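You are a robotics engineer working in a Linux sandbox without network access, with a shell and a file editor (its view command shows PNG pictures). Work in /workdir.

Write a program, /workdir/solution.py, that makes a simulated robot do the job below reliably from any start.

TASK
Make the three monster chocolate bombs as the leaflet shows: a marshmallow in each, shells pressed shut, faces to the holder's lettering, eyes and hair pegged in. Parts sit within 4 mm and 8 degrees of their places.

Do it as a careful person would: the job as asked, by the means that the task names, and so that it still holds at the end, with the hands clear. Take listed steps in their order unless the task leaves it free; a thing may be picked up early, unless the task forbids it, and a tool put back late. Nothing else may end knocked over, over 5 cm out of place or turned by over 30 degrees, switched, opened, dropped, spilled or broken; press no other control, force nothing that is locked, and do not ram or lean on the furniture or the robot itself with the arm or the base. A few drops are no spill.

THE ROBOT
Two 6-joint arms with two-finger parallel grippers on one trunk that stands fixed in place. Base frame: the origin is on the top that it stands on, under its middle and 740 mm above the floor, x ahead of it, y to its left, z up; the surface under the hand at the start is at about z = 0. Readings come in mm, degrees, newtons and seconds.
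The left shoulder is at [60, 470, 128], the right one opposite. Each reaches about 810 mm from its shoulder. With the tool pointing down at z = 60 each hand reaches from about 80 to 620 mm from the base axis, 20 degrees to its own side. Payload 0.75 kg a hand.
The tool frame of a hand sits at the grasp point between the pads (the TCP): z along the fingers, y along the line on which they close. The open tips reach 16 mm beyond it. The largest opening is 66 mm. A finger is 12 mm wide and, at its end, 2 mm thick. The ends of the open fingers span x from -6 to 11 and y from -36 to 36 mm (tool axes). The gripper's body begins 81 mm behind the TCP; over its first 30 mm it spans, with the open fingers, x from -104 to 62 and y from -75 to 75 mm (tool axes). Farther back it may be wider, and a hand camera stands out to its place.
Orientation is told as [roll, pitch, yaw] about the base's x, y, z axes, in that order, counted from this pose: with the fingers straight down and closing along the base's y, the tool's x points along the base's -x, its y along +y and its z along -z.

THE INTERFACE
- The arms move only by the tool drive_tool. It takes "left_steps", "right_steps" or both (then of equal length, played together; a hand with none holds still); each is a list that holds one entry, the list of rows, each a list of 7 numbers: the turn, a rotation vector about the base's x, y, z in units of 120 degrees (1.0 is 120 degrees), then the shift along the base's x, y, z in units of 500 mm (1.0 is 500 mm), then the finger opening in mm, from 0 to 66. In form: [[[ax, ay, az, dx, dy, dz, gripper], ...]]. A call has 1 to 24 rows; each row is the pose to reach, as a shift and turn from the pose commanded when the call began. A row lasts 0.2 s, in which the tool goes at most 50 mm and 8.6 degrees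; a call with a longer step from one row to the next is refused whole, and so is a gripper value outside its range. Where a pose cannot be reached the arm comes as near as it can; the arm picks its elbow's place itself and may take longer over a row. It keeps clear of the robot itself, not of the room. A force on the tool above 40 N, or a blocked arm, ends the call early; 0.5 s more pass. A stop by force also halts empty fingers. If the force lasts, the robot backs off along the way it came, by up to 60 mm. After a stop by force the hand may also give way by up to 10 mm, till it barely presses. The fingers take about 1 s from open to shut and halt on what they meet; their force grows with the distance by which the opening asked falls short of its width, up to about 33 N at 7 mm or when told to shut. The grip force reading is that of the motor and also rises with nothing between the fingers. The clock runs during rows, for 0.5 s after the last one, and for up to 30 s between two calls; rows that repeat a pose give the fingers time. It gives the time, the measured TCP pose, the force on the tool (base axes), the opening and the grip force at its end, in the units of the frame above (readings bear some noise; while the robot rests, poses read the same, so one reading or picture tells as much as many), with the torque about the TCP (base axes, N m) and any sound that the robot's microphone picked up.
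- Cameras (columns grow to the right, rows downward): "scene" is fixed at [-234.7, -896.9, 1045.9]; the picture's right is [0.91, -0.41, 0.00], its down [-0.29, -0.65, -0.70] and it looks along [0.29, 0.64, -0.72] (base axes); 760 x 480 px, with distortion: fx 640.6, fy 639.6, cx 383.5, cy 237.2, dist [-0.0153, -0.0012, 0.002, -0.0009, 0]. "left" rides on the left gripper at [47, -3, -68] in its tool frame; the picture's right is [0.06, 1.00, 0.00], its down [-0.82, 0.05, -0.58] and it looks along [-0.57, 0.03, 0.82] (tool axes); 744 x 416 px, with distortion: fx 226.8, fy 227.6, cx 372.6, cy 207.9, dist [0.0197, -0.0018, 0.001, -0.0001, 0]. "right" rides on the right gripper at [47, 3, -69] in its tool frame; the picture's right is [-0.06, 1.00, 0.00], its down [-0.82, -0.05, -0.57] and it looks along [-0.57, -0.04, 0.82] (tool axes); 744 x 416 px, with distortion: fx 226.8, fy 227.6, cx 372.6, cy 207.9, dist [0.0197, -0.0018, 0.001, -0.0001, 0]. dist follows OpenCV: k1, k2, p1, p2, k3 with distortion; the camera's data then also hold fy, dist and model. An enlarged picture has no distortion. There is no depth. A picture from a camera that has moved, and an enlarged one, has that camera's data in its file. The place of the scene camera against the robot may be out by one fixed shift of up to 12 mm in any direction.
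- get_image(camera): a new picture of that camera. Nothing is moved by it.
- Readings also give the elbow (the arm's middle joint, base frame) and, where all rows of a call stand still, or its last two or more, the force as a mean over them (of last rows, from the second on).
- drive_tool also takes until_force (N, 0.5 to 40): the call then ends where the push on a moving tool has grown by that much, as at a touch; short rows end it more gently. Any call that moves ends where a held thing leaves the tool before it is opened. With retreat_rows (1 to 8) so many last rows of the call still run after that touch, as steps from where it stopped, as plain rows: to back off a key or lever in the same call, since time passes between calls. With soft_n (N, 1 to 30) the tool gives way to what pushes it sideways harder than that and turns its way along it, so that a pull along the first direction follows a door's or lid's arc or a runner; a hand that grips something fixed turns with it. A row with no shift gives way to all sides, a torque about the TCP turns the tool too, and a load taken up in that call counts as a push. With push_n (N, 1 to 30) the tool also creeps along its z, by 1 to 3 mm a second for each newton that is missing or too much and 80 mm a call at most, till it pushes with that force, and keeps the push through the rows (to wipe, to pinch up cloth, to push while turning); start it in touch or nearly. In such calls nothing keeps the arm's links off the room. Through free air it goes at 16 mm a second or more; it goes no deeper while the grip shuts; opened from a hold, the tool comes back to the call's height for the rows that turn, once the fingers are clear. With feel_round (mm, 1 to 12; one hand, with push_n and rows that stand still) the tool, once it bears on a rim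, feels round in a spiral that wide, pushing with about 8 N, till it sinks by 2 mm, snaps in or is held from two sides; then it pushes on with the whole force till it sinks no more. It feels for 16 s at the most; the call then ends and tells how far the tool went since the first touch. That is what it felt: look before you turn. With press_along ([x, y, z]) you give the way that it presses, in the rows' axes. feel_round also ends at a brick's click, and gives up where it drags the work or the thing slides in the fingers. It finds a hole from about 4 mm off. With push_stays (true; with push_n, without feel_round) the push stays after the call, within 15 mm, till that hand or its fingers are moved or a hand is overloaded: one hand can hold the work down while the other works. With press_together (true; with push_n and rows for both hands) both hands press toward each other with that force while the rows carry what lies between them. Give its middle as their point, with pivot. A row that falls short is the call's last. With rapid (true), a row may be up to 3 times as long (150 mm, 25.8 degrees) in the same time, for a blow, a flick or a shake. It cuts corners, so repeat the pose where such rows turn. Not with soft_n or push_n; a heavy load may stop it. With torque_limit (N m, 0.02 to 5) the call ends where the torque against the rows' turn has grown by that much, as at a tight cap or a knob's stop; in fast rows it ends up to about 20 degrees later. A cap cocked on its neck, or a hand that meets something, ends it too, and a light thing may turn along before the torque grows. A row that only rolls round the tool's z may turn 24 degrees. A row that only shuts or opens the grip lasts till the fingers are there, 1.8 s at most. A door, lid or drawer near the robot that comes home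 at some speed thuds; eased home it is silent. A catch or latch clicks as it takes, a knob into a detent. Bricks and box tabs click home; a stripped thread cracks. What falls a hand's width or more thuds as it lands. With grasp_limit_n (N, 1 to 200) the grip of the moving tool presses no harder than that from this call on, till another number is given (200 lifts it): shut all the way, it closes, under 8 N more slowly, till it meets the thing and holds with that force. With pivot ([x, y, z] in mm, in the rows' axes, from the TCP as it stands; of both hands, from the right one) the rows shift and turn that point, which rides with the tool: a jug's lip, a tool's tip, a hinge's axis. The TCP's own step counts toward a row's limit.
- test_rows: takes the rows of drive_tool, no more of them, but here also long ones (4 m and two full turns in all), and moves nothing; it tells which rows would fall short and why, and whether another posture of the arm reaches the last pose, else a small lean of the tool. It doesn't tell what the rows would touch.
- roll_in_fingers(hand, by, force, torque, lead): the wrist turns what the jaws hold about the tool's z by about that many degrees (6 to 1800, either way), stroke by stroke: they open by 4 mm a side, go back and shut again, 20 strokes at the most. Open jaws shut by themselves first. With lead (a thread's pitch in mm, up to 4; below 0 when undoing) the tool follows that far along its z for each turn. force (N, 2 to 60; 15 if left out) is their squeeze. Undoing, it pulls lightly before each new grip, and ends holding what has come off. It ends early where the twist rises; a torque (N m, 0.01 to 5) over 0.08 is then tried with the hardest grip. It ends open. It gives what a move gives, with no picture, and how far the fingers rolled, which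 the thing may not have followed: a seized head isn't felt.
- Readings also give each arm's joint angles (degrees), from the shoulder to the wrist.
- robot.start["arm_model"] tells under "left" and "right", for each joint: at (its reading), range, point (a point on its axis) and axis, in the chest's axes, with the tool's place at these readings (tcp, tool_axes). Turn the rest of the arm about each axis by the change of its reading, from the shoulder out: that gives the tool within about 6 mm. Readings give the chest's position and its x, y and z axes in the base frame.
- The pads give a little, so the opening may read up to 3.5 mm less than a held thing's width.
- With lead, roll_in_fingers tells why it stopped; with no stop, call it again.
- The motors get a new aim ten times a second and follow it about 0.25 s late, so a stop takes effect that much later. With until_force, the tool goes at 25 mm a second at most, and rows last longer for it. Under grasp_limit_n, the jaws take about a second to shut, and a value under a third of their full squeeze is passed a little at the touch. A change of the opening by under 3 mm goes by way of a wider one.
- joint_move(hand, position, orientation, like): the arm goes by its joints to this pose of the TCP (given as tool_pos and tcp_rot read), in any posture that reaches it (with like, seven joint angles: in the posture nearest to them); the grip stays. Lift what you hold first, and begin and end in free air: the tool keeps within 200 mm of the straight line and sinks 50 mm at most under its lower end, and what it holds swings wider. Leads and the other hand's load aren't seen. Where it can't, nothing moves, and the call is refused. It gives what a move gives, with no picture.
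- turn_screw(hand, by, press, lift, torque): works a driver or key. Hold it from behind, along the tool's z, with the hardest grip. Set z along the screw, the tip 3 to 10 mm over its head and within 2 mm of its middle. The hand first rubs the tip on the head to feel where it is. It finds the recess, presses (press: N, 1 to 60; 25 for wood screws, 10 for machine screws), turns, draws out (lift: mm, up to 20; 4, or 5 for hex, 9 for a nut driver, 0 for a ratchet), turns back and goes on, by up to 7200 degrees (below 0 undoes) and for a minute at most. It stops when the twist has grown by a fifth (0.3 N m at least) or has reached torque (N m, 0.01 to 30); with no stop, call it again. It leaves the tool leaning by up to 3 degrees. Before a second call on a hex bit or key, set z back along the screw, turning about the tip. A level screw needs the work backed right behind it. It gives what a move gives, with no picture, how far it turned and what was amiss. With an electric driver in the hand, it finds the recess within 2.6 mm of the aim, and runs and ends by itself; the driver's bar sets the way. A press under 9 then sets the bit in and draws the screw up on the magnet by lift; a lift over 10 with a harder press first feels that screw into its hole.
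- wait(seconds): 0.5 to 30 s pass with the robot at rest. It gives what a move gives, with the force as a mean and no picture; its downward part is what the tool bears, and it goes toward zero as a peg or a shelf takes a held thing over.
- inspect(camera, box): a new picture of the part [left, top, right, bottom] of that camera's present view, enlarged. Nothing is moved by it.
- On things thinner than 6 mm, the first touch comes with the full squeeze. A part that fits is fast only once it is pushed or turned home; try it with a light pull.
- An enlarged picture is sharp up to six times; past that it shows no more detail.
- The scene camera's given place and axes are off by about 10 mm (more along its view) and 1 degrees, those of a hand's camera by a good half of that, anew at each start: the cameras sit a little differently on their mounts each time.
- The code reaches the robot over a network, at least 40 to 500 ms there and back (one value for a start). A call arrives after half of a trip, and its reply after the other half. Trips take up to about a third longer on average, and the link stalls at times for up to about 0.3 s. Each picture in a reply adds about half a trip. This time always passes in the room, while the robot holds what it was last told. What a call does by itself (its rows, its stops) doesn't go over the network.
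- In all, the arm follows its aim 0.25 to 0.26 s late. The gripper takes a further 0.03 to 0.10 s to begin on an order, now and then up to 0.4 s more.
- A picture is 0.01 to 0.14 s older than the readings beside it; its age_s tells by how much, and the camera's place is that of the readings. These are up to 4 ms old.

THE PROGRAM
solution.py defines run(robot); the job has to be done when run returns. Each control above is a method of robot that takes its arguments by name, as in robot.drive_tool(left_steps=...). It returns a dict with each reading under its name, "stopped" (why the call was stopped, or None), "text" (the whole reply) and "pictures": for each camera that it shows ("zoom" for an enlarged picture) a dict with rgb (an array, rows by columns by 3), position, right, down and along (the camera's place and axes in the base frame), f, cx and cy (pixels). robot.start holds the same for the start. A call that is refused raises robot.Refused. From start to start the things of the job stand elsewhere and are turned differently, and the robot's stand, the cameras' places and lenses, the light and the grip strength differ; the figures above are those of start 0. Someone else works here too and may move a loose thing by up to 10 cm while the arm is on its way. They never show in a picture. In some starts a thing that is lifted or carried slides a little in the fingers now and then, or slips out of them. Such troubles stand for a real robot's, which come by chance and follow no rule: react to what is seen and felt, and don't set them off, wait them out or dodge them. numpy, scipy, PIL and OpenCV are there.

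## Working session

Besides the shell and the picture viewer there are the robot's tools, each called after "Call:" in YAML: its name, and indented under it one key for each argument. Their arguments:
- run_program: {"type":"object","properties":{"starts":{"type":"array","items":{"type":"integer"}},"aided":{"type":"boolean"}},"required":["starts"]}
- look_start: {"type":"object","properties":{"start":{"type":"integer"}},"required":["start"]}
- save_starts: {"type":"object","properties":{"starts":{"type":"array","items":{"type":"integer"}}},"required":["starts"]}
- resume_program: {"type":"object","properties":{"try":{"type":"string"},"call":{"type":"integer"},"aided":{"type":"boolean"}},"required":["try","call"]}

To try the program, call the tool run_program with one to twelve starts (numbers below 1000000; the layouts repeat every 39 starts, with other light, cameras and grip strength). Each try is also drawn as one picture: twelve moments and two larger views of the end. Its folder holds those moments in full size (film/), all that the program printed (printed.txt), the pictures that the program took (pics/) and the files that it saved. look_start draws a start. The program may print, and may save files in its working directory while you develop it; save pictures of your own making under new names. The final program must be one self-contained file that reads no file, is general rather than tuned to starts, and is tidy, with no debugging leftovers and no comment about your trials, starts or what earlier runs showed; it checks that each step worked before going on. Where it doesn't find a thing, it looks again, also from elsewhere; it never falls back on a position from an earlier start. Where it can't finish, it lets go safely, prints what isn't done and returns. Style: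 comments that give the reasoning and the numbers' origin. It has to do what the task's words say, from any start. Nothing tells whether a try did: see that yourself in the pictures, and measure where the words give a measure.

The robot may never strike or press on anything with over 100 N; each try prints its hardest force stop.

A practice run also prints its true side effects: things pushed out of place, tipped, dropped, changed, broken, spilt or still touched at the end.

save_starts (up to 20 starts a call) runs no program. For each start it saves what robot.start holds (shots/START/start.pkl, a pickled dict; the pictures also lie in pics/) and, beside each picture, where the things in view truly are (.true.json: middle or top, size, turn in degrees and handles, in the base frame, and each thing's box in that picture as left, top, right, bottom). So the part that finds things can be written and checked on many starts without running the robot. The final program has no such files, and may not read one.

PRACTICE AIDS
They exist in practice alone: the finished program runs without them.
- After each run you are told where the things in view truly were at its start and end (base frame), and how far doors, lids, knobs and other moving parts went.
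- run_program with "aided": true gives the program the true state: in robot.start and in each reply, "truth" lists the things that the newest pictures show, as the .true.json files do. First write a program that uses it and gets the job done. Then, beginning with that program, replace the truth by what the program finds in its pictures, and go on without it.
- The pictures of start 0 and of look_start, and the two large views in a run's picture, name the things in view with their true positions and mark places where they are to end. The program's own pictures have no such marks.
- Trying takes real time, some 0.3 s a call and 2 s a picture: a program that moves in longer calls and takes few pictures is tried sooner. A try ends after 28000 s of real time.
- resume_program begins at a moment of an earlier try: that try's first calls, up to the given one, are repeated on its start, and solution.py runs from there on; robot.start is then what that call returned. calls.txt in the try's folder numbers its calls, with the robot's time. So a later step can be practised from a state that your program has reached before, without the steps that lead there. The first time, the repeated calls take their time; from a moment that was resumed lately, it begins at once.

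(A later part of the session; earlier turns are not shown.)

```bash
cd /workdir && cat src/a_geom.py src/b_arm.py src/c_view.py
```

```text
"""Builds three monster chocolate bombs with two soft arms and their hand cameras.

Lengths are in mm, angles in degrees, forces in N. A pose is a 4 x 4 matrix in the base frame.
"""
from collections import namedtuple
from contextlib import suppress

import cv2
import numpy as np
from scipy.optimize import least_squares, linear_sum_assignment
from scipy.spatial.transform import Rotation

X, Y, Z = np.eye(3)


class Trouble(Exception):
    """A step did not work out; the caller may look again and retry it."""


# ---------------------------------------------------------------- geometry

def norm(v):
    return np.linalg.norm(v, axis=-1)


def unit(v):
    return np.asarray(v, float) / np.maximum(norm(v), 1e-9)[..., None]


def angle(a, b):
    return np.degrees(np.arccos(np.clip((unit(a) * unit(b)).sum(-1), -1, 1)))


def wrap(degrees):
    return (degrees + 180) % 360 - 180


def shift(p):
    """The pose(s) that only move by p."""
    p = np.asarray(p, float)
    T = np.broadcast_to(np.eye(4), p.shape[:-1] + (4, 4)).copy()
    T[..., :3, 3] = p
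    return T


def turn(axis, degrees=1.0):
    """The pose(s) that only turn, by the rotation vector axis * degrees."""
    v = np.radians(np.asarray(degrees, float)[..., None] * axis)
    T = shift(0 * v)
    T[..., :3, :3] = Rotation.from_rotvec(v.reshape(-1, 3)).as_matrix().reshape(v.shape + (3,))
    return T


def inverse(T):
    return np.linalg.inv(T)


def place(T):
    return T[..., :3, 3]


def axis_of(T):
    return T[..., :3, 2]


def apply(T, points):
    """Points (n x 3) given in the frame(s) T, told in the outer frame."""
    return np.asarray(points, float) @ np.swapaxes(T[..., :3, :3], -1, -2) + T[..., None, :3, 3]


def rotation_between(A, B):
    return Rotation.from_matrix(B[..., :3, :3] @ np.swapaxes(A[..., :3, :3], -1, -2)).as_rotvec(degrees=True)


def twist_between(A, B):
    return np.r_[place(B) - place(A), rotation_between(A, B)]


def leverage(levers, normals):
    """How far points move along their normals per mm of shift and per degree of turn."""
    return np.c_[normals, np.radians(np.cross(levers, normals))]


def nudged(T, twist):
    """T moved by twist[:3] and turned about its own origin by twist[3:], both in base axes."""
    return shift(place(T) + twist[:3]) @ turn(twist[3:]) @ shift(-place(T)) @ T


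def tipped_to(T, direction):
    """T turned about its origin, the shortest way, till its z runs along direction."""
    hinge = np.cross(axis_of(T), direction)
    hinge = unit(hinge) if norm(hinge) > 1e-6 else T[:3, 0]
    return nudged(T, np.r_[0, 0, 0, hinge * angle(axis_of(T), direction)])


def heading(v):
    return np.degrees(np.arctan2(v[..., 1], v[..., 0]))


def downward(yaw, pitch=0.0):
    """Tool turn with the fingers down; a positive pitch swings the camera over them."""
    return turn(Z, yaw) @ turn(Y, np.add(pitch, 180))


def ring(radius, height, count=48, centre=(0, 0)):
    a = np.arange(count) * 2 * np.pi / count
    return np.c_[centre[0] + radius * np.cos(a), centre[1] + radius * np.sin(a), np.full(count, height)]


def grid(*axes):
    return np.stack(np.meshgrid(*axes, indexing='ij'), -1).reshape(-1, len(axes)).astype(float)


# ---------------------------------------------------------------- the arms

# Link lengths as robot.start["arm_model"] gives them.
UPPER_ARM = np.array([59.5, 0, 300])
FOREARM = 300.0
WRIST_TO_TCP = 199.85
# Joint ranges less room for lag; elbow and wrist also stay off their stretched positions.
JOINT_LOW = np.array([-150, -98, 25, -120, 14, -166])
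JOINT_HIGH = np.array([150, 65, 165, 120, 120, 166])
# Measured on the arm: degrees that a joint yields per N m, and that friction holds it back.
COMPLIANCE = np.array([0.6, 0.2, 0.2, 1.0, 0.8, 1.0])
FRICTION = np.array([0.2, 0.5, 0.42, 0.13, 0.17, 0.3])
SAG_SHARE = 0.7
OPEN = 66.0
# Friction alone shows as up to 4 N in the upward force of a free descent; this much is a touch.
TOUCH = 6.0
# The middle of the fingers' ends in the tool frame, as the hand camera shows them.
TIP = np.array([3.5, 0, 16.0])


class Chain:
    """Kinematics of one arm. A posture is its six joint angles; the third of the seven read is fixed."""

    def __init__(self, hand):
        self.side = -1 if hand == 'left' else 1
        self.base = shift([60.0, -470.0 * self.side, 128.0])

    def frames(self, q):
        """The frames of the six joints and of the tool, for one or many postures."""
        q = np.moveaxis(np.asarray(q, float), -1, 0)
        steps = (self.base @ turn(Z, self.side * q[0]), turn(Y, q[1]),
                 shift(UPPER_ARM) @ turn(Y, q[2]), shift(FOREARM * Z) @ turn(Z, self.side * q[3]),
                 turn(Y, q[4]), turn(Z, self.side * q[5]), shift(WRIST_TO_TCP * Z))
        frames = [steps[0]]
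        for step in steps[1:]:
            frames.append(frames[-1] @ step)
        return frames

    def forward(self, q):
        return self.frames(q)[-1]

    def solve(self, T):
        """The elbow-up posture(s) for tool pose(s) T; NaN where out of reach."""
        T = inverse(self.base) @ T
        wrist = place(T) - WRIST_TO_TCP * axis_of(T)
        span, upper = norm(wrist), norm(UPPER_ARM)
        waist, slope = heading(wrist), angle(wrist, Z)
        with np.errstate(invalid='ignore'):
            at_shoulder = np.degrees(np.arccos((upper**2 + span**2 - FOREARM**2) / (2 * upper * span)))
            at_wrist = np.degrees(np.arccos((FOREARM**2 + span**2 - upper**2) / (2 * FOREARM * span)))
        lift, fore = slope - at_shoulder - angle(UPPER_ARM, Z), slope + at_wrist
        M = turn(Y, -np.nan_to_num(fore)) @ turn(Z, -waist) @ T
        return np.stack([self.side * waist, lift, fore - lift, self.side * heading(axis_of(M)),
                         angle(axis_of(M), Z), self.side * heading(M[..., 2, :2] * [-1, 1])], -1)

    def leeway(self, q):
        """Degrees to the nearest joint limit; below 0 where the posture is not to be had."""
        return np.nan_to_num(np.minimum(q - JOINT_LOW, JOINT_HIGH - q).min(-1), nan=-99)

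    def jacobian(self, q, point=None):
        """Shift of a point (default: the TCP) and turn of the tool per degree of each joint."""
        frames = self.frames(q)
        point = place(frames[-1]) if point is None else point
        axes = np.array([F[:3, 1] if j in (1, 2, 4) else self.side * F[:3, 2] for j, F in enumerate(frames[:6])])
        levers = point - np.array([place(F) for F in frames[:6]])
        return np.c_[np.radians(np.cross(axes, levers)), axes].T

    def give(self, q, point, force):
        """Degrees by which each joint yields to a force at a point."""
        return COMPLIANCE * (np.degrees(self.jacobian(q, point)[:3].T) @ force) / 1000

    def sag(self, q):
        """Yield under the weights of upper arm, forearm and hand (N, fitted to the readings)."""
        frames = self.frames(q)
        weights = ((1, 0.7 * UPPER_ARM, 8), (2, 170 * Z, 8.3), (5, [-15, 0, 75], 8.8))
        return SAG_SHARE * sum(self.give(q, apply(frames[j], [at])[0], -weight * Z) * (np.arange(6) <= j)
                               for j, at, weight in weights)


class Arm(Chain):
    """The true arm, with moves that allow for its sag and friction.

    self.told is the arm that the readings describe; the true one differs by its joints' zero
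    errors, the place of its base and the mount of its camera, which are all calibrated.
    """

    def __init__(self, robot, hand):
        super().__init__(hand)
        self.robot, self.hand, self.told = robot, hand, Chain(hand)
        self.zero_error = np.zeros(6)
        self.take(robot.start)
        self.told_mount = inverse(self.told.forward(self.read)) @ camera_pose(robot.start['pictures'][hand])
        self.mount = self.finger_mount = self.told_mount
        self.opening = float(np.clip(self.gap, 0, OPEN))
        self.aim = self.read - self.sag(self.read)
        self.bias, self.lead = np.zeros((2, 6))
        self.snapped = False
        self.lens = robot.start['pictures'][hand]

    def take(self, reply):
        """Keep the readings. The TCP's place is read finer than the joints, so it refines them."""
        q = np.delete(reply[self.hand + '_joint angles'], 2)
        J = self.told.jacobian(q)[:3]
        miss = reply[self.hand + '_tool_pos'] - place(self.told.forward(q))
        self.read = q + J.T @ np.linalg.solve(J @ J.T + np.eye(3), miss)
        self.gap = reply[self.hand + '_finger_gap']
        self.force = np.array(reply.get(self.hand + '_mean force') or reply[self.hand + '_contact_force'])

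    @property
    def joints(self):
        return self.read + self.zero_error

    @property
    def pose(self):
        return self.forward(self.joints)

    @property
    def tip(self):
        return apply(self.pose, [TIP])[0]

    @property
    def touching(self):
        return self.force[2] > TOUCH

    def send(self, aims, opening=None, **options):
        """Drive through postures of the motors' aim, 24 rows a call, and listen for a snap."""
        self.opening = self.opening if opening is None else float(np.clip(opening, 0, OPEN))
        for first in range(0, len(aims), 24):
            start, poses = self.told.forward(self.aim), self.told.forward(aims[first:first + 24])
            rows = np.c_[rotation_between(start, poses) / 120, (place(poses) - place(start)) / 500,
                         np.full(len(poses), self.opening)]
            try:
                reply = self.robot.drive_tool(**{self.hand + '_steps': [rows.tolist()]}, **options)
            except self.robot.Refused as refusal:
                raise Trouble(f'a move was refused: {refusal}') from refusal
            self.take(reply)
            self.snapped |= any(line.startswith('heard') and 'snap' in line for line in reply['text'].splitlines())
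            # After a stop the robot takes the measured pose as its aim.
            self.aim = self.read.copy() if reply['stopped'] else np.array(aims[first:first + 24][-1])
            if reply['stopped']:
                raise Trouble(reply['stopped'])
            if 'out of reach' in reply['text']:
                # The robot's aim has stayed where the arm got to.
                self.aim = self.read - self.sag(self.read) + self.bias + self.lead
                raise Trouble(f'the {self.hand} arm fell short of a pose')

    def rows_through(self, aims, pace):
        """Rows from the present aim through these aims, easing in and out.

        At pace 1 a row goes 46 mm or 8 degrees, just inside what the robot accepts.
        """
        corners = np.array([self.aim, *aims])
        fine = np.concatenate([np.linspace(a, b, 24) for a, b in zip(corners, corners[1:])])
        poses = self.forward(fine)
        steps = np.maximum(norm(np.diff(place(poses), axis=0)) / 46,
                           norm(rotation_between(poses[:-1], poses[1:])) / 8)
        along = np.r_[0, np.cumsum(steps + 1e-9)] / pace
        count = int(np.ceil(along[-1]))
        speeds = np.r_[0.5, np.ones(count - 1), 0.5, 0.2] if along[-1] > 0.6 else np.ones(1)
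        stations = np.cumsum(speeds) / speeds.sum() * along[-1]
        return np.array([np.interp(stations, along, column) for column in fine.T]).T

    def drive(self, postures, opening=None, pace=1.0, push=None):
        """Go through true postures. push is the force with which the fingertips are to bear down.

        Each joint is aimed ahead by its sag and by its friction in the direction it is to go.
        What is left over after a free move is learnt as a bias for the next one.
        """
        before, aims = self.read, []
        lead = np.clip(self.aim - self.read + self.sag(self.read) - self.bias, -FRICTION, FRICTION)
        for q in np.array(postures) - self.zero_error:
            travel = q - before
            lead = np.clip(lead + 12 * FRICTION * travel, -FRICTION, FRICTION)
            aims.append(q - self.sag(q) + lead + self.bias)
            before = q
        if push:
            aims[-1] = aims[-1] + self.give(postures[-1], self.tip, -push * Z)
        rows, self.lead = self.rows_through(aims, pace), lead
        self.send(np.r_[rows, np.tile(rows[-1], (1 if push is None else 2, 1))], opening)
        if push is None and not self.touching:
            lag = self.aim - self.read + self.sag(self.read) - self.bias
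            expected = np.where(abs(travel) > 0.2, lead, np.clip(lag, -FRICTION, FRICTION))
            bias = self.bias + 0.75 * (lag - expected)
            # No joint is off by more than 3 degrees; any excess is an error in the aim as kept here.
            self.bias = np.clip(bias, -3, 3)
            self.aim = self.aim - (bias - self.bias)

    def reach(self, T):
        q = self.solve(T)
        if self.leeway(q) < -4:
            raise Trouble(f"a place is out of the {self.hand} arm's reach")
        return q

    def posture_near(self, T):
        """The posture for a tool pose close by, sparing the joints that move least exactly.

        Waist and roll make no short moves, and shoulder and elbow no short ones back. The other
        joints make up for them at the fingertips, at the price of a slight turn.
        """
        q = self.reach(T)
        back = (q - self.joints) * self.lead < 0
        still = (abs(q - self.joints) < 0.8) & [True, back[1], back[2], False, False, True]
        J = self.jacobian(q, apply(T, [TIP])[0]) * np.array([1, 1, 1, 0.3, 0.3, 0.3])[:, None]
        change = np.where(still, self.joints - q, 0)
        change[~still] = np.linalg.lstsq(J[:, ~still], -J @ change, rcond=None)[0]
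        return q + change

    def miss(self, T):
        return apply(T, [TIP])[0] - self.tip

    def above(self, T):
        return -self.miss(T)[2]

    def nudge(self, miss):
        """Make good a sideways miss of the fingertips with the wrist alone, which has the least friction."""
        wrist = [3, 4]
        J = self.jacobian(self.joints, self.tip)[:2, wrist]
        change = np.zeros(6)
        change[wrist] = np.clip(np.linalg.solve(J.T @ J + 0.3 * np.eye(2), J.T @ miss[:2]), -1.5, 1.5)
        turned = change * self.lead < 0
        ahead = np.where(turned, np.clip(6 * change, -1, 1) * FRICTION, 0)
        self.lead = self.lead + 2 * ahead
        self.send([self.aim + change + ahead] * 2)

    def descend(self, T, tolerance):
        """Come down onto a pose in ever shorter steps, each making good the last one's error.

        The first step ends straight down, so that all joints have taken up their friction in
        the right sense. A touch ends the descent.
        """
        self.drive([self.reach(shift(height * Z) @ T) for height in (25, 12.5)], pace=0.45)
        for height in (4.5, 0, 0):
            if not self.touching and self.above(T) > height + 1.3:
                self.drive([self.posture_near(shift(height * Z) @ T)], pace=0.12)
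        for _ in range(4):
            if not self.touching and norm(self.miss(T)[:2]) > tolerance:
                self.nudge(self.miss(T))
        if self.touching:
            self.ease()

    def bear_down(self, T, force):
        """Go down to a pose and up to 5 mm past it, till the hand bears with this force or a snap is heard."""
        push = 0
        for _ in range(12):
            height = self.above(T)
            if self.force[2] > force or push > force + 9 or height < -5 or self.snapped:
                break
            self.drive([self.posture_near(shift((height - np.clip(height, 0, 4)) * Z) @ T)], pace=0.1, push=push)
            push += 3 * (height - self.above(T) < 1.5)
        if self.touching:
            self.ease()

    def ease(self):
        """Stop pressing on whatever the hand touches."""
        self.drive([self.joints], pace=0.2, push=0)

    def grip(self, opening, **options):
        """Move only the fingers."""
        self.send([self.aim] * 3, opening, **options)


def camera_pose(picture):
    T = shift(picture['position'])
    T[:3, :3] = Rotation.from_matrix(np.transpose([picture[k] for k in ('right', 'down', 'along')])).as_matrix()
    return T


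# ---------------------------------------------------------------- pictures and edges

# Channels are weighted sums of log R, G, B, so brightness and colour cast only add a constant.
LIGHT = (0.33, 0.34, 0.33)
DARK = (-0.33, -0.34, -0.33)
WHITE = (1.4, 0, -0.4)
BLUE = (-1, 0, 1)
WARM = (1, 0, -1)
TINTS = {'green': (-1, 2, -1), 'orange': WARM, 'purple': (1, -2, 1)}
# A white part is lighter than the ground where lit and darker where shaded, so any change counts.
ANY = ((0.58, 0, 0), (0, 0.58, 0), (0, 0, 0.58))


def step_between(inner, outer, channel):
    return norm(inner - outer) if channel is ANY else inner - outer


def finger_section(back, gap):
    """Corners of the +y finger's cross-section, so far behind its 9.8 x 1.4 end, in the tool frame."""
    return TIP + np.array([[x, gap / 2 + y, -back] for x in (4.9 + 0.204 * back, -4.9 - 0.363 * back)
                           for y in (0.103 * back, 1.43 + 0.444 * back)])


def sample(image, pixels, method=cv2.INTER_LINEAR):
    """Values of an image at an array of pixel positions; 0 outside it."""
    flat = np.clip(pixels, -9, 9999).astype(np.float32).reshape(-1, 2)
    padded = np.r_[flat, np.zeros((-len(flat) % 256 + 256, 2), np.float32)].reshape(-1, 256, 2)
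    values = cv2.remap(image, padded, None, method)
    return values.reshape((-1,) + image.shape[2:])[:len(flat)].reshape(pixels.shape[:-1] + image.shape[2:])


class View:
    """A hand camera's picture, free of distortion, and the place that it was taken from."""

    def __init__(self, picture, arm):
        self.rgb, self.f = picture['rgb'], picture['f']
        self.centre = np.array([picture['cx'], picture['cy']])
        self.filled = np.pad(np.ones(np.subtract(self.rgb.shape[:2], 4), np.uint8), 2)
        if 'dist' in picture:
            lens, ideal = (np.array([[self.f, 0, picture['cx']], [0, fy, picture['cy']], [0, 0, 1]])
                           for fy in (picture['fy'], self.f))
            self.rgb, self.filled = (cv2.undistort(image, lens, np.array(picture['dist']), None, ideal)
                                     for image in (self.rgb, self.filled))
        # Free fingers stand where they were told to, which is surer than their reading.
        self.arm, self.gap = arm, arm.opening if abs(arm.gap - arm.opening) < 1.2 else arm.gap
        # The camera's place tells how the arm has crept since its joints were read.
        creep = twist_between(arm.told.forward(arm.read), camera_pose(picture) @ inverse(arm.told_mount))
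        self.read = arm.read + np.linalg.lstsq(arm.told.jacobian(arm.read), creep, rcond=0.005)[0]
        self.channels = {}
        self.locate()

    def locate(self):
        """Apply the arm's present calibration, and mask what its fingers hide."""
        self.tool = self.arm.forward(self.read + self.arm.zero_error)
        self.pose = self.tool @ self.arm.mount
        self.clear = self.filled.copy()
        # Behind its taper a finger swells toward the camera.
        root = grid([-30, 21], self.gap / 2 + np.array([3, 24]), [-36])
        knuckle = grid([-30, 31], self.gap / 2 + np.array([3, 60]), [-48, -62])
        for side in (1, -1):
            for piece in (np.r_[finger_section(0, self.gap), finger_section(48, self.gap)],
                          np.r_[finger_section(40, self.gap), root], np.r_[root, knuckle]):
                self.hide(apply(self.tool, piece * [1, side, 1]), 0.5)

    def hide(self, points, margin):
        """Mask the outline of a convex thing, widened by so many mm."""
        outline = cv2.convexHull(np.clip(self.project(points), -9999, 9999).astype(np.int32))
        cv2.fillConvexPoly(self.clear, outline, 0)
        cv2.polylines(self.clear, [outline], True, 0, int(2 * margin * self.f / 90) + 2)

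    def channel(self, weights):
        if weights not in self.channels:
            smooth = cv2.GaussianBlur(self.rgb.astype(np.float32), (0, 0), 0.6 + self.f / 1500)
            self.channels[weights] = np.log(smooth + 8) @ np.float32(weights)
        return self.channels[weights]

    def local(self, points):
        return (points - place(self.pose)) @ self.pose[:3, :3]

    def project(self, points):
        local = self.local(np.asarray(points, float))
        return local[..., :2] / np.maximum(local[..., 2:], 2) * self.f + self.centre

    def sees(self, points):
        return sample(self.clear, self.project(points), cv2.INTER_NEAREST) > 0

    def values(self, weights, points):
        return sample(self.channel(weights), self.project(points))


class Edges:
    """Model points, each paired with the edge that a picture shows nearest to it.

    An edge and the camera span a plane, on which the model point ought to lie. planes holds
    their normals in the camera's frame, so a misfit comes out in mm at the thing itself.
    """

    def __init__(self, view, T, points, outward, weights, channel, reach, mask=None):
        world = apply(T, points)
        pixels, depth = view.project(world), np.maximum(view.local(world)[:, 2], 2)
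        spacing = np.maximum(reach * view.f / depth / 8, 0.5 + view.f / 2000)
        stations = np.arange(-10, 11)
        lines = pixels[:, None] + (spacing[:, None] * stations)[..., None] * outward[:, None]
        beside = (outward[:, ::-1] * [1, -1])[:, None] * (1 + view.f / 1000)
        profile = sum(sample(view.channel(channel), lines + k * beside) for k in (-1, 0, 1)) / 3
        shown = sample(view.clear if mask is None else mask, lines, cv2.INTER_NEAREST) > 0
        drop = step_between(profile[:, :-2], profile[:, 2:], channel) * shown[:, :-2] * shown[:, 2:]
        peak = (drop[:, 1:-1] >= drop[:, :-2]) & (drop[:, 1:-1] >= drop[:, 2:])
        nearness = np.exp(-0.5 * (stations[2:-2] * (spacing * depth / view.f)[:, None] / (0.7 * reach)) ** 2)
        best = np.argmax(np.sqrt(np.maximum(drop[:, 1:-1], 0)) * peak * nearness, 1)
        before, at, after = (drop[np.arange(len(best)), best + k] for k in range(3))
        offset = best - 8 + np.clip((before - after) / np.minimum(2 * (before - 2 * at + after), -1e-9), -0.5, 0.5)
        found = (pixels + (offset * spacing)[:, None] * outward - view.centre) / view.f
        planes = np.c_[outward, -(outward * found).sum(1)]
        keep = shown[:, 8:13].all(1) & (depth > 15)
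        self.view, self.points, self.planes = view, points[keep], unit(planes[keep])
        self.worth = weights[keep]
        # A step of 2 % in the channel is grain; from 8 % on it is a sure edge.
        self.weights = self.worth * np.clip((at[keep] - 0.02) / 0.06, 0, 1)

    def misfit(self, T, camera=None):
        camera = self.view.pose if camera is None else camera
        return (((apply(T, self.points) - place(camera)) @ camera[:3, :3]) * self.planes).sum(1)


def along_line(view, T, line, spacing):
    """Evenly spaced points of a model's polyline, with its left-hand normals in the picture."""
    pixels = view.project(apply(T, line))
    length = np.r_[0, np.cumsum(norm(np.diff(line, axis=0)) + 1e-9)]
    stations = np.arange(spacing / 2, length[-1], spacing)
    piece = np.searchsorted(length, stations) - 1
    points = np.array([np.interp(stations, length, column) for column in line.T]).T
    return points, unit(np.diff(pixels, axis=0))[piece][:, ::-1] * [1, -1]


class Shape:
    """A thing as convex pieces, which give its outline, and marks drawn on it.

    A mark is (polyline, channel, weight, facing): seen from where facing points, the line runs
    clockwise round the area that is the stronger in that channel. With no facing it lies on a
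    ball about the origin. A weight, and the trust in the outline, may be a function of the
    points and the camera's place.
    """

    def __init__(self, pieces, channel, spacing, marks=(), trust=1.0):
        self.pieces, self.channel, self.spacing, self.marks = pieces, channel, spacing, marks
        self.trust = trust
        self.points = np.concatenate(pieces)

    def outline(self, view, T):
        hulls = [piece[cv2.convexHull(np.float32(view.project(apply(T, piece))), returnPoints=False)[:, 0]]
                 for piece in self.pieces]
        corners = [view.project(apply(T, hull)) for hull in hulls]
        found = []
        for i, hull in enumerate(hulls):
            points, outward = along_line(view, T, np.r_[hull, hull[:1]], self.spacing)
            pixels, free = view.project(apply(T, points)), np.ones(len(points), bool)
            for other in corners[:i] + corners[i + 1:]:
                sides = unit(np.roll(other, -1, 0) - other)[:, ::-1] * [1, -1]
                free &= ((pixels[:, None] - other) * sides).sum(2).max(1) > 2
            found.append((points[free], outward[free]))
        return [np.concatenate(part) for part in zip(*found)]

    def lines(self, view, T):
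        """The edges that this view should show: points, outward normals, weights and channel."""
        eye = apply(inverse(T), [place(view.pose)])[0]
        found = [(*self.outline(view, T), self.trust, self.channel)]
        for line, channel, weight, facing in self.marks:
            spacing = min(self.spacing, norm(np.diff(line, axis=0)).sum() / 20)
            points, outward = along_line(view, T, line, spacing)
            seen = angle(points if facing is None else facing, eye - points) < 72
            if seen.any():
                found.append((points[seen], outward[seen], weight, channel))
        return [(points, outward, weight(points, eye) if callable(weight) else np.full(len(points), weight), channel)
                for points, outward, weight, channel in found]

    def edges(self, view, T, reach):
        return [Edges(view, T, *line, reach) for line in self.lines(view, T)]


def fit(shape, T, views, reaches, spread, prior=None, slack=0.0):
    """Pull pose T onto the edges in the views. Returns the pose and the share of edges that agree.

    spread is how far the pose may plausibly lie from the prior (three shifts and three turns in
    base axes, or a 6 x 6 covariance). Each view before the last may be off by slack mm.
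    """
    prior = T if prior is None else prior
    count = 6 + 3 * (len(views) - 1)
    stiffness = np.eye(count) / max(slack, 0.01) ** 2
    stiffness[:6, :6] = np.diag(1 / np.square(spread)) if np.ndim(spread) == 1 else np.linalg.inv(spread)
    offsets, agreement = np.zeros((len(views), 3)), 0.0
    for reach in reaches:
        found = [(i, edges) for i, view in enumerate(views) for edges in shape.edges(view, shift(offsets[i]) @ T, reach)]
        weights, worth = (np.concatenate([getattr(edges, name) for _, edges in found]) for name in ('weights', 'worth'))
        if weights.sum() < 6:
            return T, 0.0
        for _ in range(4):
            misfit = np.concatenate([edges.misfit(shift(offsets[i]) @ T) for i, edges in found])
            rows = []
            for i, edges in found:
                normals = edges.planes @ edges.view.pose[:3, :3].T
                rows.append(np.c_[leverage(edges.points @ T[:3, :3].T, normals), np.kron(np.eye(len(views))[i, :-1], normals)])
            J = np.concatenate(rows)
            # An edge point is good to about 0.25 mm; those far from the rest count little.
            pull = weights / (1 + (misfit / (0.3 * reach)) ** 2) / (0.25**2 + (0.2 * reach) ** 2)
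            state = np.r_[twist_between(prior, T), offsets[:-1].ravel()]
            step = -np.linalg.solve(J.T @ (J * pull[:, None]) + stiffness, J.T @ (pull * misfit) + stiffness @ state)
            T = nudged(T, step[:6])
            offsets[:-1] += step[6:].reshape(-1, 3)
        agreement = (weights / (1 + (misfit / (0.35 * reach)) ** 4)).sum() / worth.sum()
    return T, agreement



def contrast(shape, T, view, shifts, width):
    """For each shift of pose T: how strongly the picture steps across the model's edges.

    Returns the sum over the edge points in view and their count; width is the tolerance in mm.
    """
    total, count = np.zeros((2, len(shifts)))
    for points, outward, weights, channel in shape.lines(view, T):
        world = apply(T, points)
        across = outward * (width * view.f / np.maximum(view.local(world)[:, 2:], 15))
        pixels = view.project(world + shifts[:, None])
        shown = weights * np.minimum(*(sample(view.clear, pixels + k * across, cv2.INTER_NEAREST) for k in (-1, 1)))
        step = step_between(*(sample(view.channel(channel), pixels + k * across) for k in (-1, 1)), channel)
        total, count = total + (np.tanh(step / 0.25) * shown).sum(1), count + shown.sum(1)
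    return np.array([total, count])
```

```bash
cd /workdir && cat src/d_shapes.py src/e_calib.py src/f_world.py
```

```text
# ---------------------------------------------------------------- the things, as measured from pictures

MAT_TOP = 12.0
SHELL = 27.5
CASE_PITCH = 85.0
# The leaflet's order, from the left as one reads the holder's lettering.
COLOURS = ('green', 'orange', 'purple')


def box(length, width, low, high):
    return grid([-length / 2, length / 2], [-width / 2, width / 2], [low, high])


def lathe(*profile, count=48, centre=(0, 0)):
    """Points of a round piece from its (radius, height) profile."""
    return np.concatenate([ring(radius, height, count, centre) for radius, height in profile])


def circle(radius, height, centre=(0, 0)):
    """A closed line round a disc that faces up."""
    points = ring(radius, height, 48, centre)[::-1]
    return np.r_[points, points[:1]]


def rectangle(length, width, height):
    return np.array([[x * length / 2, y * width / 2, height] for x, y in ((1, 1), (1, -1), (-1, -1), (-1, 1), (1, 1))])


def slab(length, width, height, channel, spacing, marks=()):
    """A flat box, matched by its top. An edge with a side wall in view is the less sure one."""
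    half = np.array([length, width]) / 2

    def trust(points, eye):
        on_edge = abs(points[:, :2]) > half - 0.01
        wall_shows = (on_edge & (np.sign(points[:, :2]) * eye[:2] > half)).any(1)
        return np.where(wall_shows, 0.15, 1.0)
    shape = Shape([box(length, width, 0, 0)], channel, spacing, marks, trust=trust)
    shape.size = np.array([length, width, height])
    return shape


# Holder: origin on top of its plate, x along the cases, the lettering on the -y side.
CASES = np.array([k * CASE_PITCH * X for k in (-1, 0, 1)])
HOLDER = slab(259.5, 99.3, 12, WARM, 7)
LETTERING = box(156, 19, 0, 0) - 41.5 * Y
BOARD_HOLES = grid([-48.2, 0, 48.2], [-42, 0, 42], [0])
BOARD = slab(137, 125.5, 13, WARM, 7, [(circle(2.5, 0, hole), DARK, 1.0, Z) for hole in BOARD_HOLES])
MAT = slab(327.3, 777.5, MAT_TOP, BLUE, 20)
# The leaflet is an A3 sheet that leans back; its origin is the middle of its lower edge.
LEAFLET_LEAN = turn(Y, -61) @ shift([148.5, 0, 0])
LEAFLET = slab(297, 420, 6, LIGHT, 12)

# Parts: z runs along the axis as in the finished bomb. The origin is the foot, for a face its equator.
PEG_LENGTH = 8.0
PEG = lathe((1.2, 0), (2.5, 2), (2.5, 8), count=16)
EYE = Shape([lathe((7.1, 8), (7.45, 8.5), (7.45, 15), (5.5, 17)), PEG], ANY, 1.0,
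            [(circle(3.5, 17.1), DARK, 1.0, Z)])


def side_on(eye):
    """0 for a tuft seen from above, where its glossy cup mirrors the ground; 1 from 45 degrees on."""
    return np.clip((angle(eye, Z) - 25) / 20, 0, 1)


def tuft_outline(points, eye):
    """The hair is ragged, and the cup's lower edge shows only from the side."""
    return np.select([points[:, 2] > 15.5, points[:, 2] < 14], [0.4, 0.1 + 0.9 * side_on(eye)], 1.0)


def tuft_rim(points, eye):
    """From above, the cup's dark rim shows on the side where no hair hides it."""
    return (points[:, :2] @ eye[:2] > 0) * (1 - side_on(eye))


TUFT = Shape([lathe((7.35, 8), (7.35, 15.3)), lathe((5.9, 15.3), (6.4, 22.6)), PEG], DARK, 1.0,
             [(circle(7.1, 15.3), DARK, tuft_rim, Z)], tuft_outline)
MARSHMALLOW = Shape([lathe((9.2, 0), (10.5, 1.4), (10.9, 7), (10.9, 13), (10.5, 18.6), (9.2, 20))], ANY, 1.3)

BOWL_HEIGHT = 23.0
LIP = 5.0
# Where the pegs go, from a face's origin with x toward its mouth: two eyes and the hair.
SOCKETS = np.array([[4.3, 9.5, 28.4], [4.3, -9.5, 28.4], [-13.2, 0, 28.4]])


def on_dome(x, y):
    """The middle of a line of icing on a face, given as seen from above."""
    return np.c_[x, y, np.sqrt((SHELL + 0.8) ** 2 - x**2 - y**2)]


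def stroke(line, half_width, weight):
    """The two edges of a dark line on a face, as marks."""
    side = half_width * unit(np.cross(np.gradient(line, axis=0), line))
    return [(edge, DARK, weight, None) for edge in (line - side, (line + side)[::-1])]


MOUTH = on_dome(18.76 - 1.5 * np.cos(np.linspace(0, 5 * np.pi, 41)), np.linspace(11, -11, 41))
SCAR = on_dome(np.linspace(-13.9, -1.9, 9), np.linspace(-15.5, -18.5, 9))
STITCHES = [on_dome(np.linspace(x, x - 1.25, 4), np.linspace(y, y - 4.5, 4)) for x, y in ((-9.6, -14.45), (-4.55, -15.6))]


def dome(sign, height):
    return lathe(*[(np.sqrt(SHELL**2 - h**2), sign * h) for h in height * np.sin(np.radians(np.arange(0, 91, 7.5)))], count=72)


def bowl_shape(colour):
    return Shape([dome(-1, BOWL_HEIGHT) + BOWL_HEIGHT * Z], TINTS[colour], 2.5,
                 [(circle(24.5, BOWL_HEIGHT), DARK, 0.5, Z)])


def face_shape(colour):
    bosses = [lathe((5.6, 20), (5.6, z), count=24, centre=(x, y)) for x, y, z in SOCKETS]
    icing = stroke(MOUTH, 0.9, 1.0) + stroke(SCAR, 0.7, 0.6) + [mark for line in STITCHES for mark in stroke(line, 0.65, 0.15)]
    return Shape([dome(1, SHELL), *bosses], TINTS[colour], 2.5, icing)


def hollow_shape(colour):
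    """A face seen from below: the lip that fits into the bottom shell rings its dark hollow."""
    return Shape([dome(1, SHELL), lathe((22.4, 0), (22.4, -5.5))], TINTS[colour], 2.5, [(circle(20.6, -5.5)[::-1], DARK, 1.0, -Z)])


DOMES = {colour: Shape([dome(1, SHELL)], TINTS[colour], 2.5) for colour in COLOURS}


def solid(radius, low, high, centre=(0, 0), hollow=0.0, rounding=0.0):
    """An upright cylinder, tube or ball for the clearance checks."""
    inner = hollow or -radius
    return np.array([*centre, (low + high) / 2, (radius + inner) / 2, (radius - inner) / 2, (high - low) / 2, rounding])


class Kind:
    """What the program knows of one sort of part.

    family is what it looks like from afar; rests are the tilts at which it can lie, steady those
    at which it may be put down. grip gives the height at which the fingers cross its axis when
    they come from above it, at 45, 90 and 135 degrees, and from its foot; force is the squeeze.
    usual is the share of its edges that agree in a sound match.
    """

    def __init__(self, name, family, shape, width, solids, rests, grip, force):
        self.name, self.family, self.shape, self.width, self.solids = name, family, shape, width, solids
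        self.rests, self.grip, self.force = rests, grip, force
        self.stands_for, self.rights_at = self, None
        self.faced = name.endswith('face shell')
        self.pegged, self.slim = shape in (EYE, TUFT), family not in COLOURS
        self.steady = [tilt for tilt in rests if tilt in ((90,) if self.pegged else (0, 90, 180))]
        self.usual = 0.7 if shape is TUFT else 0.78 if self.faced else 0.85
        self.foot, self.top = min(s[2] - s[5] for s in solids), shape.points[:, 2].max()
        self.middle = (self.foot + self.top) / 2 * Z
        self.bounds = lathe((width / 2 + 2, self.foot - 1), (width / 2 + 2, self.top + 1), count=12)

    def overturned(self, shape, rests, grip, rights_at):
        """The kind that stands for this one while it lies upside down; let go at the tilt rights_at, it falls upright."""
        kind = Kind(self.name + ', upside down,', self.family, shape, self.width, self.solids, rests, grip, self.force)
        kind.stands_for, kind.rights_at, kind.usual = self, rights_at, 0.85 if self.faced else 0.95
        return kind


EYES = Kind('eye', 'white', EYE, 15, [solid(7.5, 8, 18), solid(2.5, 0, 8)],
            (0, 52, 90, 123, 180), (11.7, 13.5, 11.5, 10, 12), 30)
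TUFTS = Kind('hair tuft', 'dark', TUFT, 15, [solid(7.5, 8, 23), solid(2.5, 0, 8)],
             (0, 52, 90, 180), (11.7, 13.5, 12.5, 12, 13), 30)
MARSHMALLOWS = Kind('marshmallow', 'white', MARSHMALLOW, 22, [solid(11, 0, 20)], (0, 90), (14, 14, 10, 6, 6), 10)
BOWLS = {colour: Kind(colour + ' bottom shell', colour, bowl_shape(colour), 55,
                      [solid(SHELL, 12, BOWL_HEIGHT, hollow=24), solid(24, 0, 12, hollow=18), solid(18, 0, 6)],
                      (0, 20, 35), (21, 24, 20, 20, 20), 12) for colour in COLOURS}
FACES = {colour: Kind(colour + ' face shell', colour, face_shape(colour), 55,
                      [solid(0, 0, 0, rounding=SHELL), solid(24, -LIP, 0)] + [solid(5.7, 20, z, (x, y)) for x, y, z in SOCKETS],
                      (0,), (0.8, 3, 4, 4, 4), 12) for colour in COLOURS}
KINDS = [*BOWLS.values(), MARSHMALLOWS, *FACES.values(), EYES, TUFTS]
# A shell that has fallen may lie upside down. A face's weight acts about 14 mm above its rim, so
# it rights itself from up to 63 degrees; a bottom shell rolls upright from more than 90.
OVERTURNED = ([FACES[colour].overturned(hollow_shape(colour), (143, 180), (2,) * 5, 57) for colour in COLOURS]
              + [BOWLS[colour].overturned(bowl_shape(colour), (180,), (15, 15, 15, 15, 18), 75) for colour in COLOURS])

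# ---------------------------------------------------------------- calibration

def finger_edges(view, reach):
    """The outline of both fingers' ends, matched in an enlarged picture."""
    end, back = finger_section(0, view.gap), finger_section(34, view.gap)
    outline = np.array([back[2], end[2], end[0], end[1], back[1]])
    found = []
    for line in (outline, outline[::-1] * [1, -1, 1]):
        points, outward = along_line(view, view.tool, line, 1.6)
        found.append(Edges(view, view.tool, points, outward, np.ones(len(points)), DARK, reach, mask=view.filled))
    return found


def find_mount(arm, views):
    """Find the camera's true place on the hand from the fingers, seen at two openings."""
    def pull(mount, reaches):
        for reach in reaches:
            arm.mount = mount
            for view in views:
                view.locate()
            found = [edges for view in views for edges in finger_edges(view, reach)]

            def misfits(twist):
                camera = nudged(mount, twist)
                away = rotation_between(arm.told_mount, camera)
                return np.concatenate([e.misfit(np.eye(4), camera) * e.weights for e in found] + [0.2 * away])
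            result = least_squares(misfits, np.zeros(6), loss='cauchy', f_scale=0.15 * reach)
            mount = nudged(mount, result.x)
        weights = np.concatenate([edges.weights for edges in found])
        return mount, np.mean(weights * (abs(result.fun[:-3]) < 0.15))

    # The mount can be 15 mm off, beyond the reach of the edge search: try shifts for contrast first.
    shifts = grid(*[np.arange(-18, 18.1, 1.5)] * 3)
    contrast = np.zeros(len(shifts))
    for view in views:
        end, back = finger_section(0, view.gap), finger_section(20, view.gap)
        rim = np.array([back[2], (back[2] + end[2]) / 2, end[2], end[0], (end[1] + back[1]) / 2, back[1]])
        away = np.array([[-1, -1, 0], [-1, -1, 0], [0, -1, 0.3], [1, -0.5, 1], [1.5, 1, 0], [1.5, 1, 0]])
        for side in (1, -1):
            outer, inner = (view.values(LIGHT, apply(view.tool, (rim + k * away) * [1, side, 1] - shifts[:, None]))
                            for k in (1.2, -1.2))
            contrast += np.clip((outer - inner) * (inner > 0), -0.2, 0.5).sum(1)
    arm.mount, agreement = pull(shift(shifts[np.argmax(contrast)]) @ arm.mount, (3, 2, 1.2, 0.7, 0.5))
    arm.finger_mount = arm.mount
    for view in views:
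        view.locate()
    return agreement



def holder_score(view, T):
    """How much each of the poses T looks like a dark plate with three pale cases on the blue mat."""
    plate = np.r_[grid([-122, -42, 42, 122], [-25, 0, 25], [0]), grid([-120, -100, 100, 120], [-42, 42], [0])]
    floors = np.concatenate([ring(13, 0, 4, centre) for centre in CASES])
    around = np.r_[grid(np.arange(-120, 121, 40), [-60, 60], [-6]), grid([-140, 140], [-35, 0, 35], [-6])]
    light, blue, shares = [], [], []
    for points in (plate, floors, around):
        pixels = view.project(apply(T, points))
        shown = sample(view.clear, pixels, cv2.INTER_NEAREST)
        shares.append(shown.mean(1))
        for means, channel in ((light, LIGHT), (blue, BLUE)):
            means.append((sample(view.channel(channel), pixels) * shown).sum(1) / np.maximum(shown.sum(1), 1))
    share = np.min(shares, 0)
    return share * (share > 0.4) * (np.minimum(light[1] - light[0], 1) + 2 * (blue[2] - np.maximum(blue[0], blue[1])))


def flat_poses(T, shifts, turns):
    """T moved along the table and turned about the vertical, in all combinations."""
    steps = grid(shifts[0], shifts[1], [0], turns)
    return shift(place(T) + steps[:, :3]) @ turn(Z, steps[:, 3] + heading(T[:3, 0]))


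def match_holder(view, T):
    """The holder's edges in a view whose camera may still be some cm off; None if they are not there."""
    poses = flat_poses(T, [np.arange(-48, 49, 4)] * 2, np.arange(-12, 13, 3))
    scores = holder_score(view, poses)
    T, agreement = fit(HOLDER, poses[scores.argmax()], [view], (10, 6, 4, 2, 1.5), [20, 20, 10, 3, 3, 5])
    edges = HOLDER.edges(view, T, 1.5)[0]
    return edges if scores.max() > 0.4 and agreement > 0.7 and edges.weights.sum() > 25 else None


def adjust(arms, poses, matches, reach):
    """Fit the arms' errors and the places of the slabs in poses to matches, a list of (shape, Edges).

    An arm has six zero errors and six each for base and mount; a slab has x, y and yaw.
    The spreads say how large each may plausibly be.
    """
    shapes = list(poses)
    spread = np.concatenate([[2.5] * 6 + [1.5] * 3 + [0.4] * 3 + [0.25] * 3 + [0.15] * 3] * len(arms) + [[50, 50, 20]] * len(shapes))
    for _ in range(4):
        normal = np.diag(1 / spread**2)
        errors = [np.r_[arm.zero_error, twist_between(arm.told.base, arm.base), twist_between(arm.finger_mount, arm.mount)]
                  for arm in arms]
        slope = normal @ np.r_[np.ravel(errors), np.zeros(3 * len(shapes))]
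        for shape, edges in matches:
            view, T, arm = edges.view, poses[shape], edges.view.arm
            q = view.read + arm.zero_error
            tool = arm.forward(q)
            camera = tool @ arm.mount
            points, normals = apply(T, edges.points), edges.planes @ camera[:3, :3].T
            at_camera, at_base, at_slab = (leverage(points - place(F), normals) for F in (camera, arm.base, T))
            J = np.zeros((len(points), len(spread)))
            first, last = 18 * arms.index(arm), 18 * len(arms) + 3 * shapes.index(shape)
            J[:, first:first + 18] = -np.c_[at_camera @ arm.jacobian(q, place(camera)), at_base,
                                            at_camera @ np.kron(np.eye(2), tool[:3, :3])]
            J[:, last:last + 3] = at_slab[:, [0, 1, 5]]
            # Edges are found to half a pixel, so the far ones tell less.
            grain = 0.3 + norm(points - place(camera)) / 450
            misfit = edges.misfit(T, camera)
            pull = edges.weights / (1 + (misfit / (reach * grain)) ** 2) / grain**2
            normal, slope = normal + J.T @ (J * pull[:, None]), slope + J.T @ (pull * misfit)
        steps = -np.linalg.solve(normal, slope)
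        for arm, (zero, base, mount) in zip(arms, steps[:18 * len(arms)].reshape(-1, 3, 6)):
            arm.zero_error, arm.base, arm.mount = arm.zero_error + zero, nudged(arm.base, base), nudged(arm.mount, mount)
        for shape, (x, y, yaw) in zip(shapes, steps[18 * len(arms):].reshape(-1, 3)):
            poses[shape] = nudged(poses[shape], np.array([x, y, 0, 0, 0, yaw]))


def tighten(arms, poses, views, reaches):
    """Match all slabs in all views and adjust, with an ever shorter reach."""
    for reach in reaches:
        for view in views:
            view.locate()
        matches = [(shape, shape.edges(view, T, reach)[0]) for shape, T in poses.items() for view in views]
        adjust(arms, poses, [match for match in matches if match[1].weights.sum() > 4], reach / 3)
    for view in views:
        view.locate()


def search(shape, T, views, shifts, turns, width, pivot=(0, 0, 0)):
    """The best of the poses T, shifted along the table and turned about the vertical, and its score."""
    shifts = grid(*shifts, [0])
    poses = [nudged(T @ shift(pivot), np.r_[0, 0, 0, 0, 0, yaw]) @ shift(np.negative(pivot)) for yaw in turns]
    sums = np.array([sum(contrast(shape, pose, view, shifts, width) for view in views) for pose in poses])
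    scores = sums[:, 0] / np.maximum(sums[:, 1], 0.5 * sums[:, 1].max() + 1)
    i, k = np.unravel_index(scores.argmax(), scores.shape)
    return shift(shifts[k]) @ poses[i], scores.max()


def lettering_forward(T, views):
    """The holder's pose, turned round if need be so that its white lettering lies on the -y side."""
    strips = apply(T @ turn(Z, [0, 180]), grid(np.arange(-72, 73, 2), np.arange(-47, -36, 2), [0]))
    lead = 0
    for view in views:
        shown = view.sees(strips).all(0) * (angle(place(view.pose) - place(T), Z) < 35)
        lead += np.subtract(*view.values(LIGHT, strips))[shown].sum()
    return T if lead > 0 else T @ turn(Z, 180)


# ---------------------------------------------------------------- the room

class Part:
    """A part and where it is. hold is its pose in the tool frame while a hand carries it."""

    def __init__(self, kind, pose):
        self.kind, self.pose, self.hold = kind, pose, None
        self.shut = False

    @property
    def centre(self):
        return apply(self.pose, [self.kind.middle])[0]


def outside(excess):
    """Signed distance from a box, given by how far a point lies beyond each pair of its walls."""
    return norm(np.maximum(excess, 0)) + np.minimum(excess.max(-1), 0)


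def distance_to(solids, local):
    return np.min([outside(np.c_[abs(norm(local[:, :2] - (x, y)) - radius) - wide, abs(local[:, 2] - z) - high]) - rounding
                   for x, y, z, radius, wide, high, rounding in solids], 0)


# The robot's shoulders and middle pole, as wide as its own guard takes them (mapped with test_rows).
ROBOT = [solid(r, 0, h, (60, y)) for y in (-470, 470) for r, h in ((120, 92), (72, 200))] + [solid(58, 0, 66), solid(36, 0, 400)]
PAPER_CASES = [solid(29.5, 0, 16, centre[:2], hollow=25) for centre in CASES]
# The part of the table that the arms can reach.
TABLE = np.array([[20, -540], [590, 540]])


class World:
    """Where the flat things (slabs) and the parts are known to be.

    spots are places yet to be examined; mishaps are tool poses at which something went wrong.
    """

    def __init__(self):
        self.slabs, self.parts, self.spots, self.mishaps = {}, [], [], []

    def floor(self, points):
        """Height of whatever flat top lies under these points."""
        height = np.zeros(np.shape(points)[:-1])
        for shape in (MAT, BOARD, HOLDER):
            T = self.slabs[shape]
            height[(abs(apply(inverse(T), points)[..., :2]) < shape.size[:2] / 2).all(-1)] = T[2, 3]
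        return height

    def clearance(self, points, skip=()):
        """Distance of each point from the nearest obstacle, up to 40 mm."""
        flat = points.reshape(-1, 3)
        gaps = np.minimum(flat[:, 2], 40)
        for shape, T in self.slabs.items():
            near = flat[:, 2] < apply(T, shape.points)[:, 2].max() + 40
            local = apply(inverse(T), flat[near]) + shape.size[2] / 2 * Z
            gaps[near] = np.minimum(gaps[near], outside(abs(local) - shape.size / 2))
        things = [([s], np.eye(4), s[:3], norm(s[4:6])) for s in ROBOT]
        things += [(PAPER_CASES, self.slabs[HOLDER], place(self.slabs[HOLDER]), 100)] * (HOLDER in self.slabs)
        things += [(part.kind.solids, part.pose, part.centre, part.kind.width / 2) for part in self.parts if part not in skip]
        for solids, T, centre, radius in things:
            near = np.flatnonzero(abs(flat[:, 1] - centre[1]) < radius + 40)
            near = near[norm(flat[near] - centre) < radius + 40]
            gaps[near] = np.minimum(gaps[near], distance_to(solids, apply(inverse(T), flat[near])))
        return gaps.reshape(points.shape[:-1])
```

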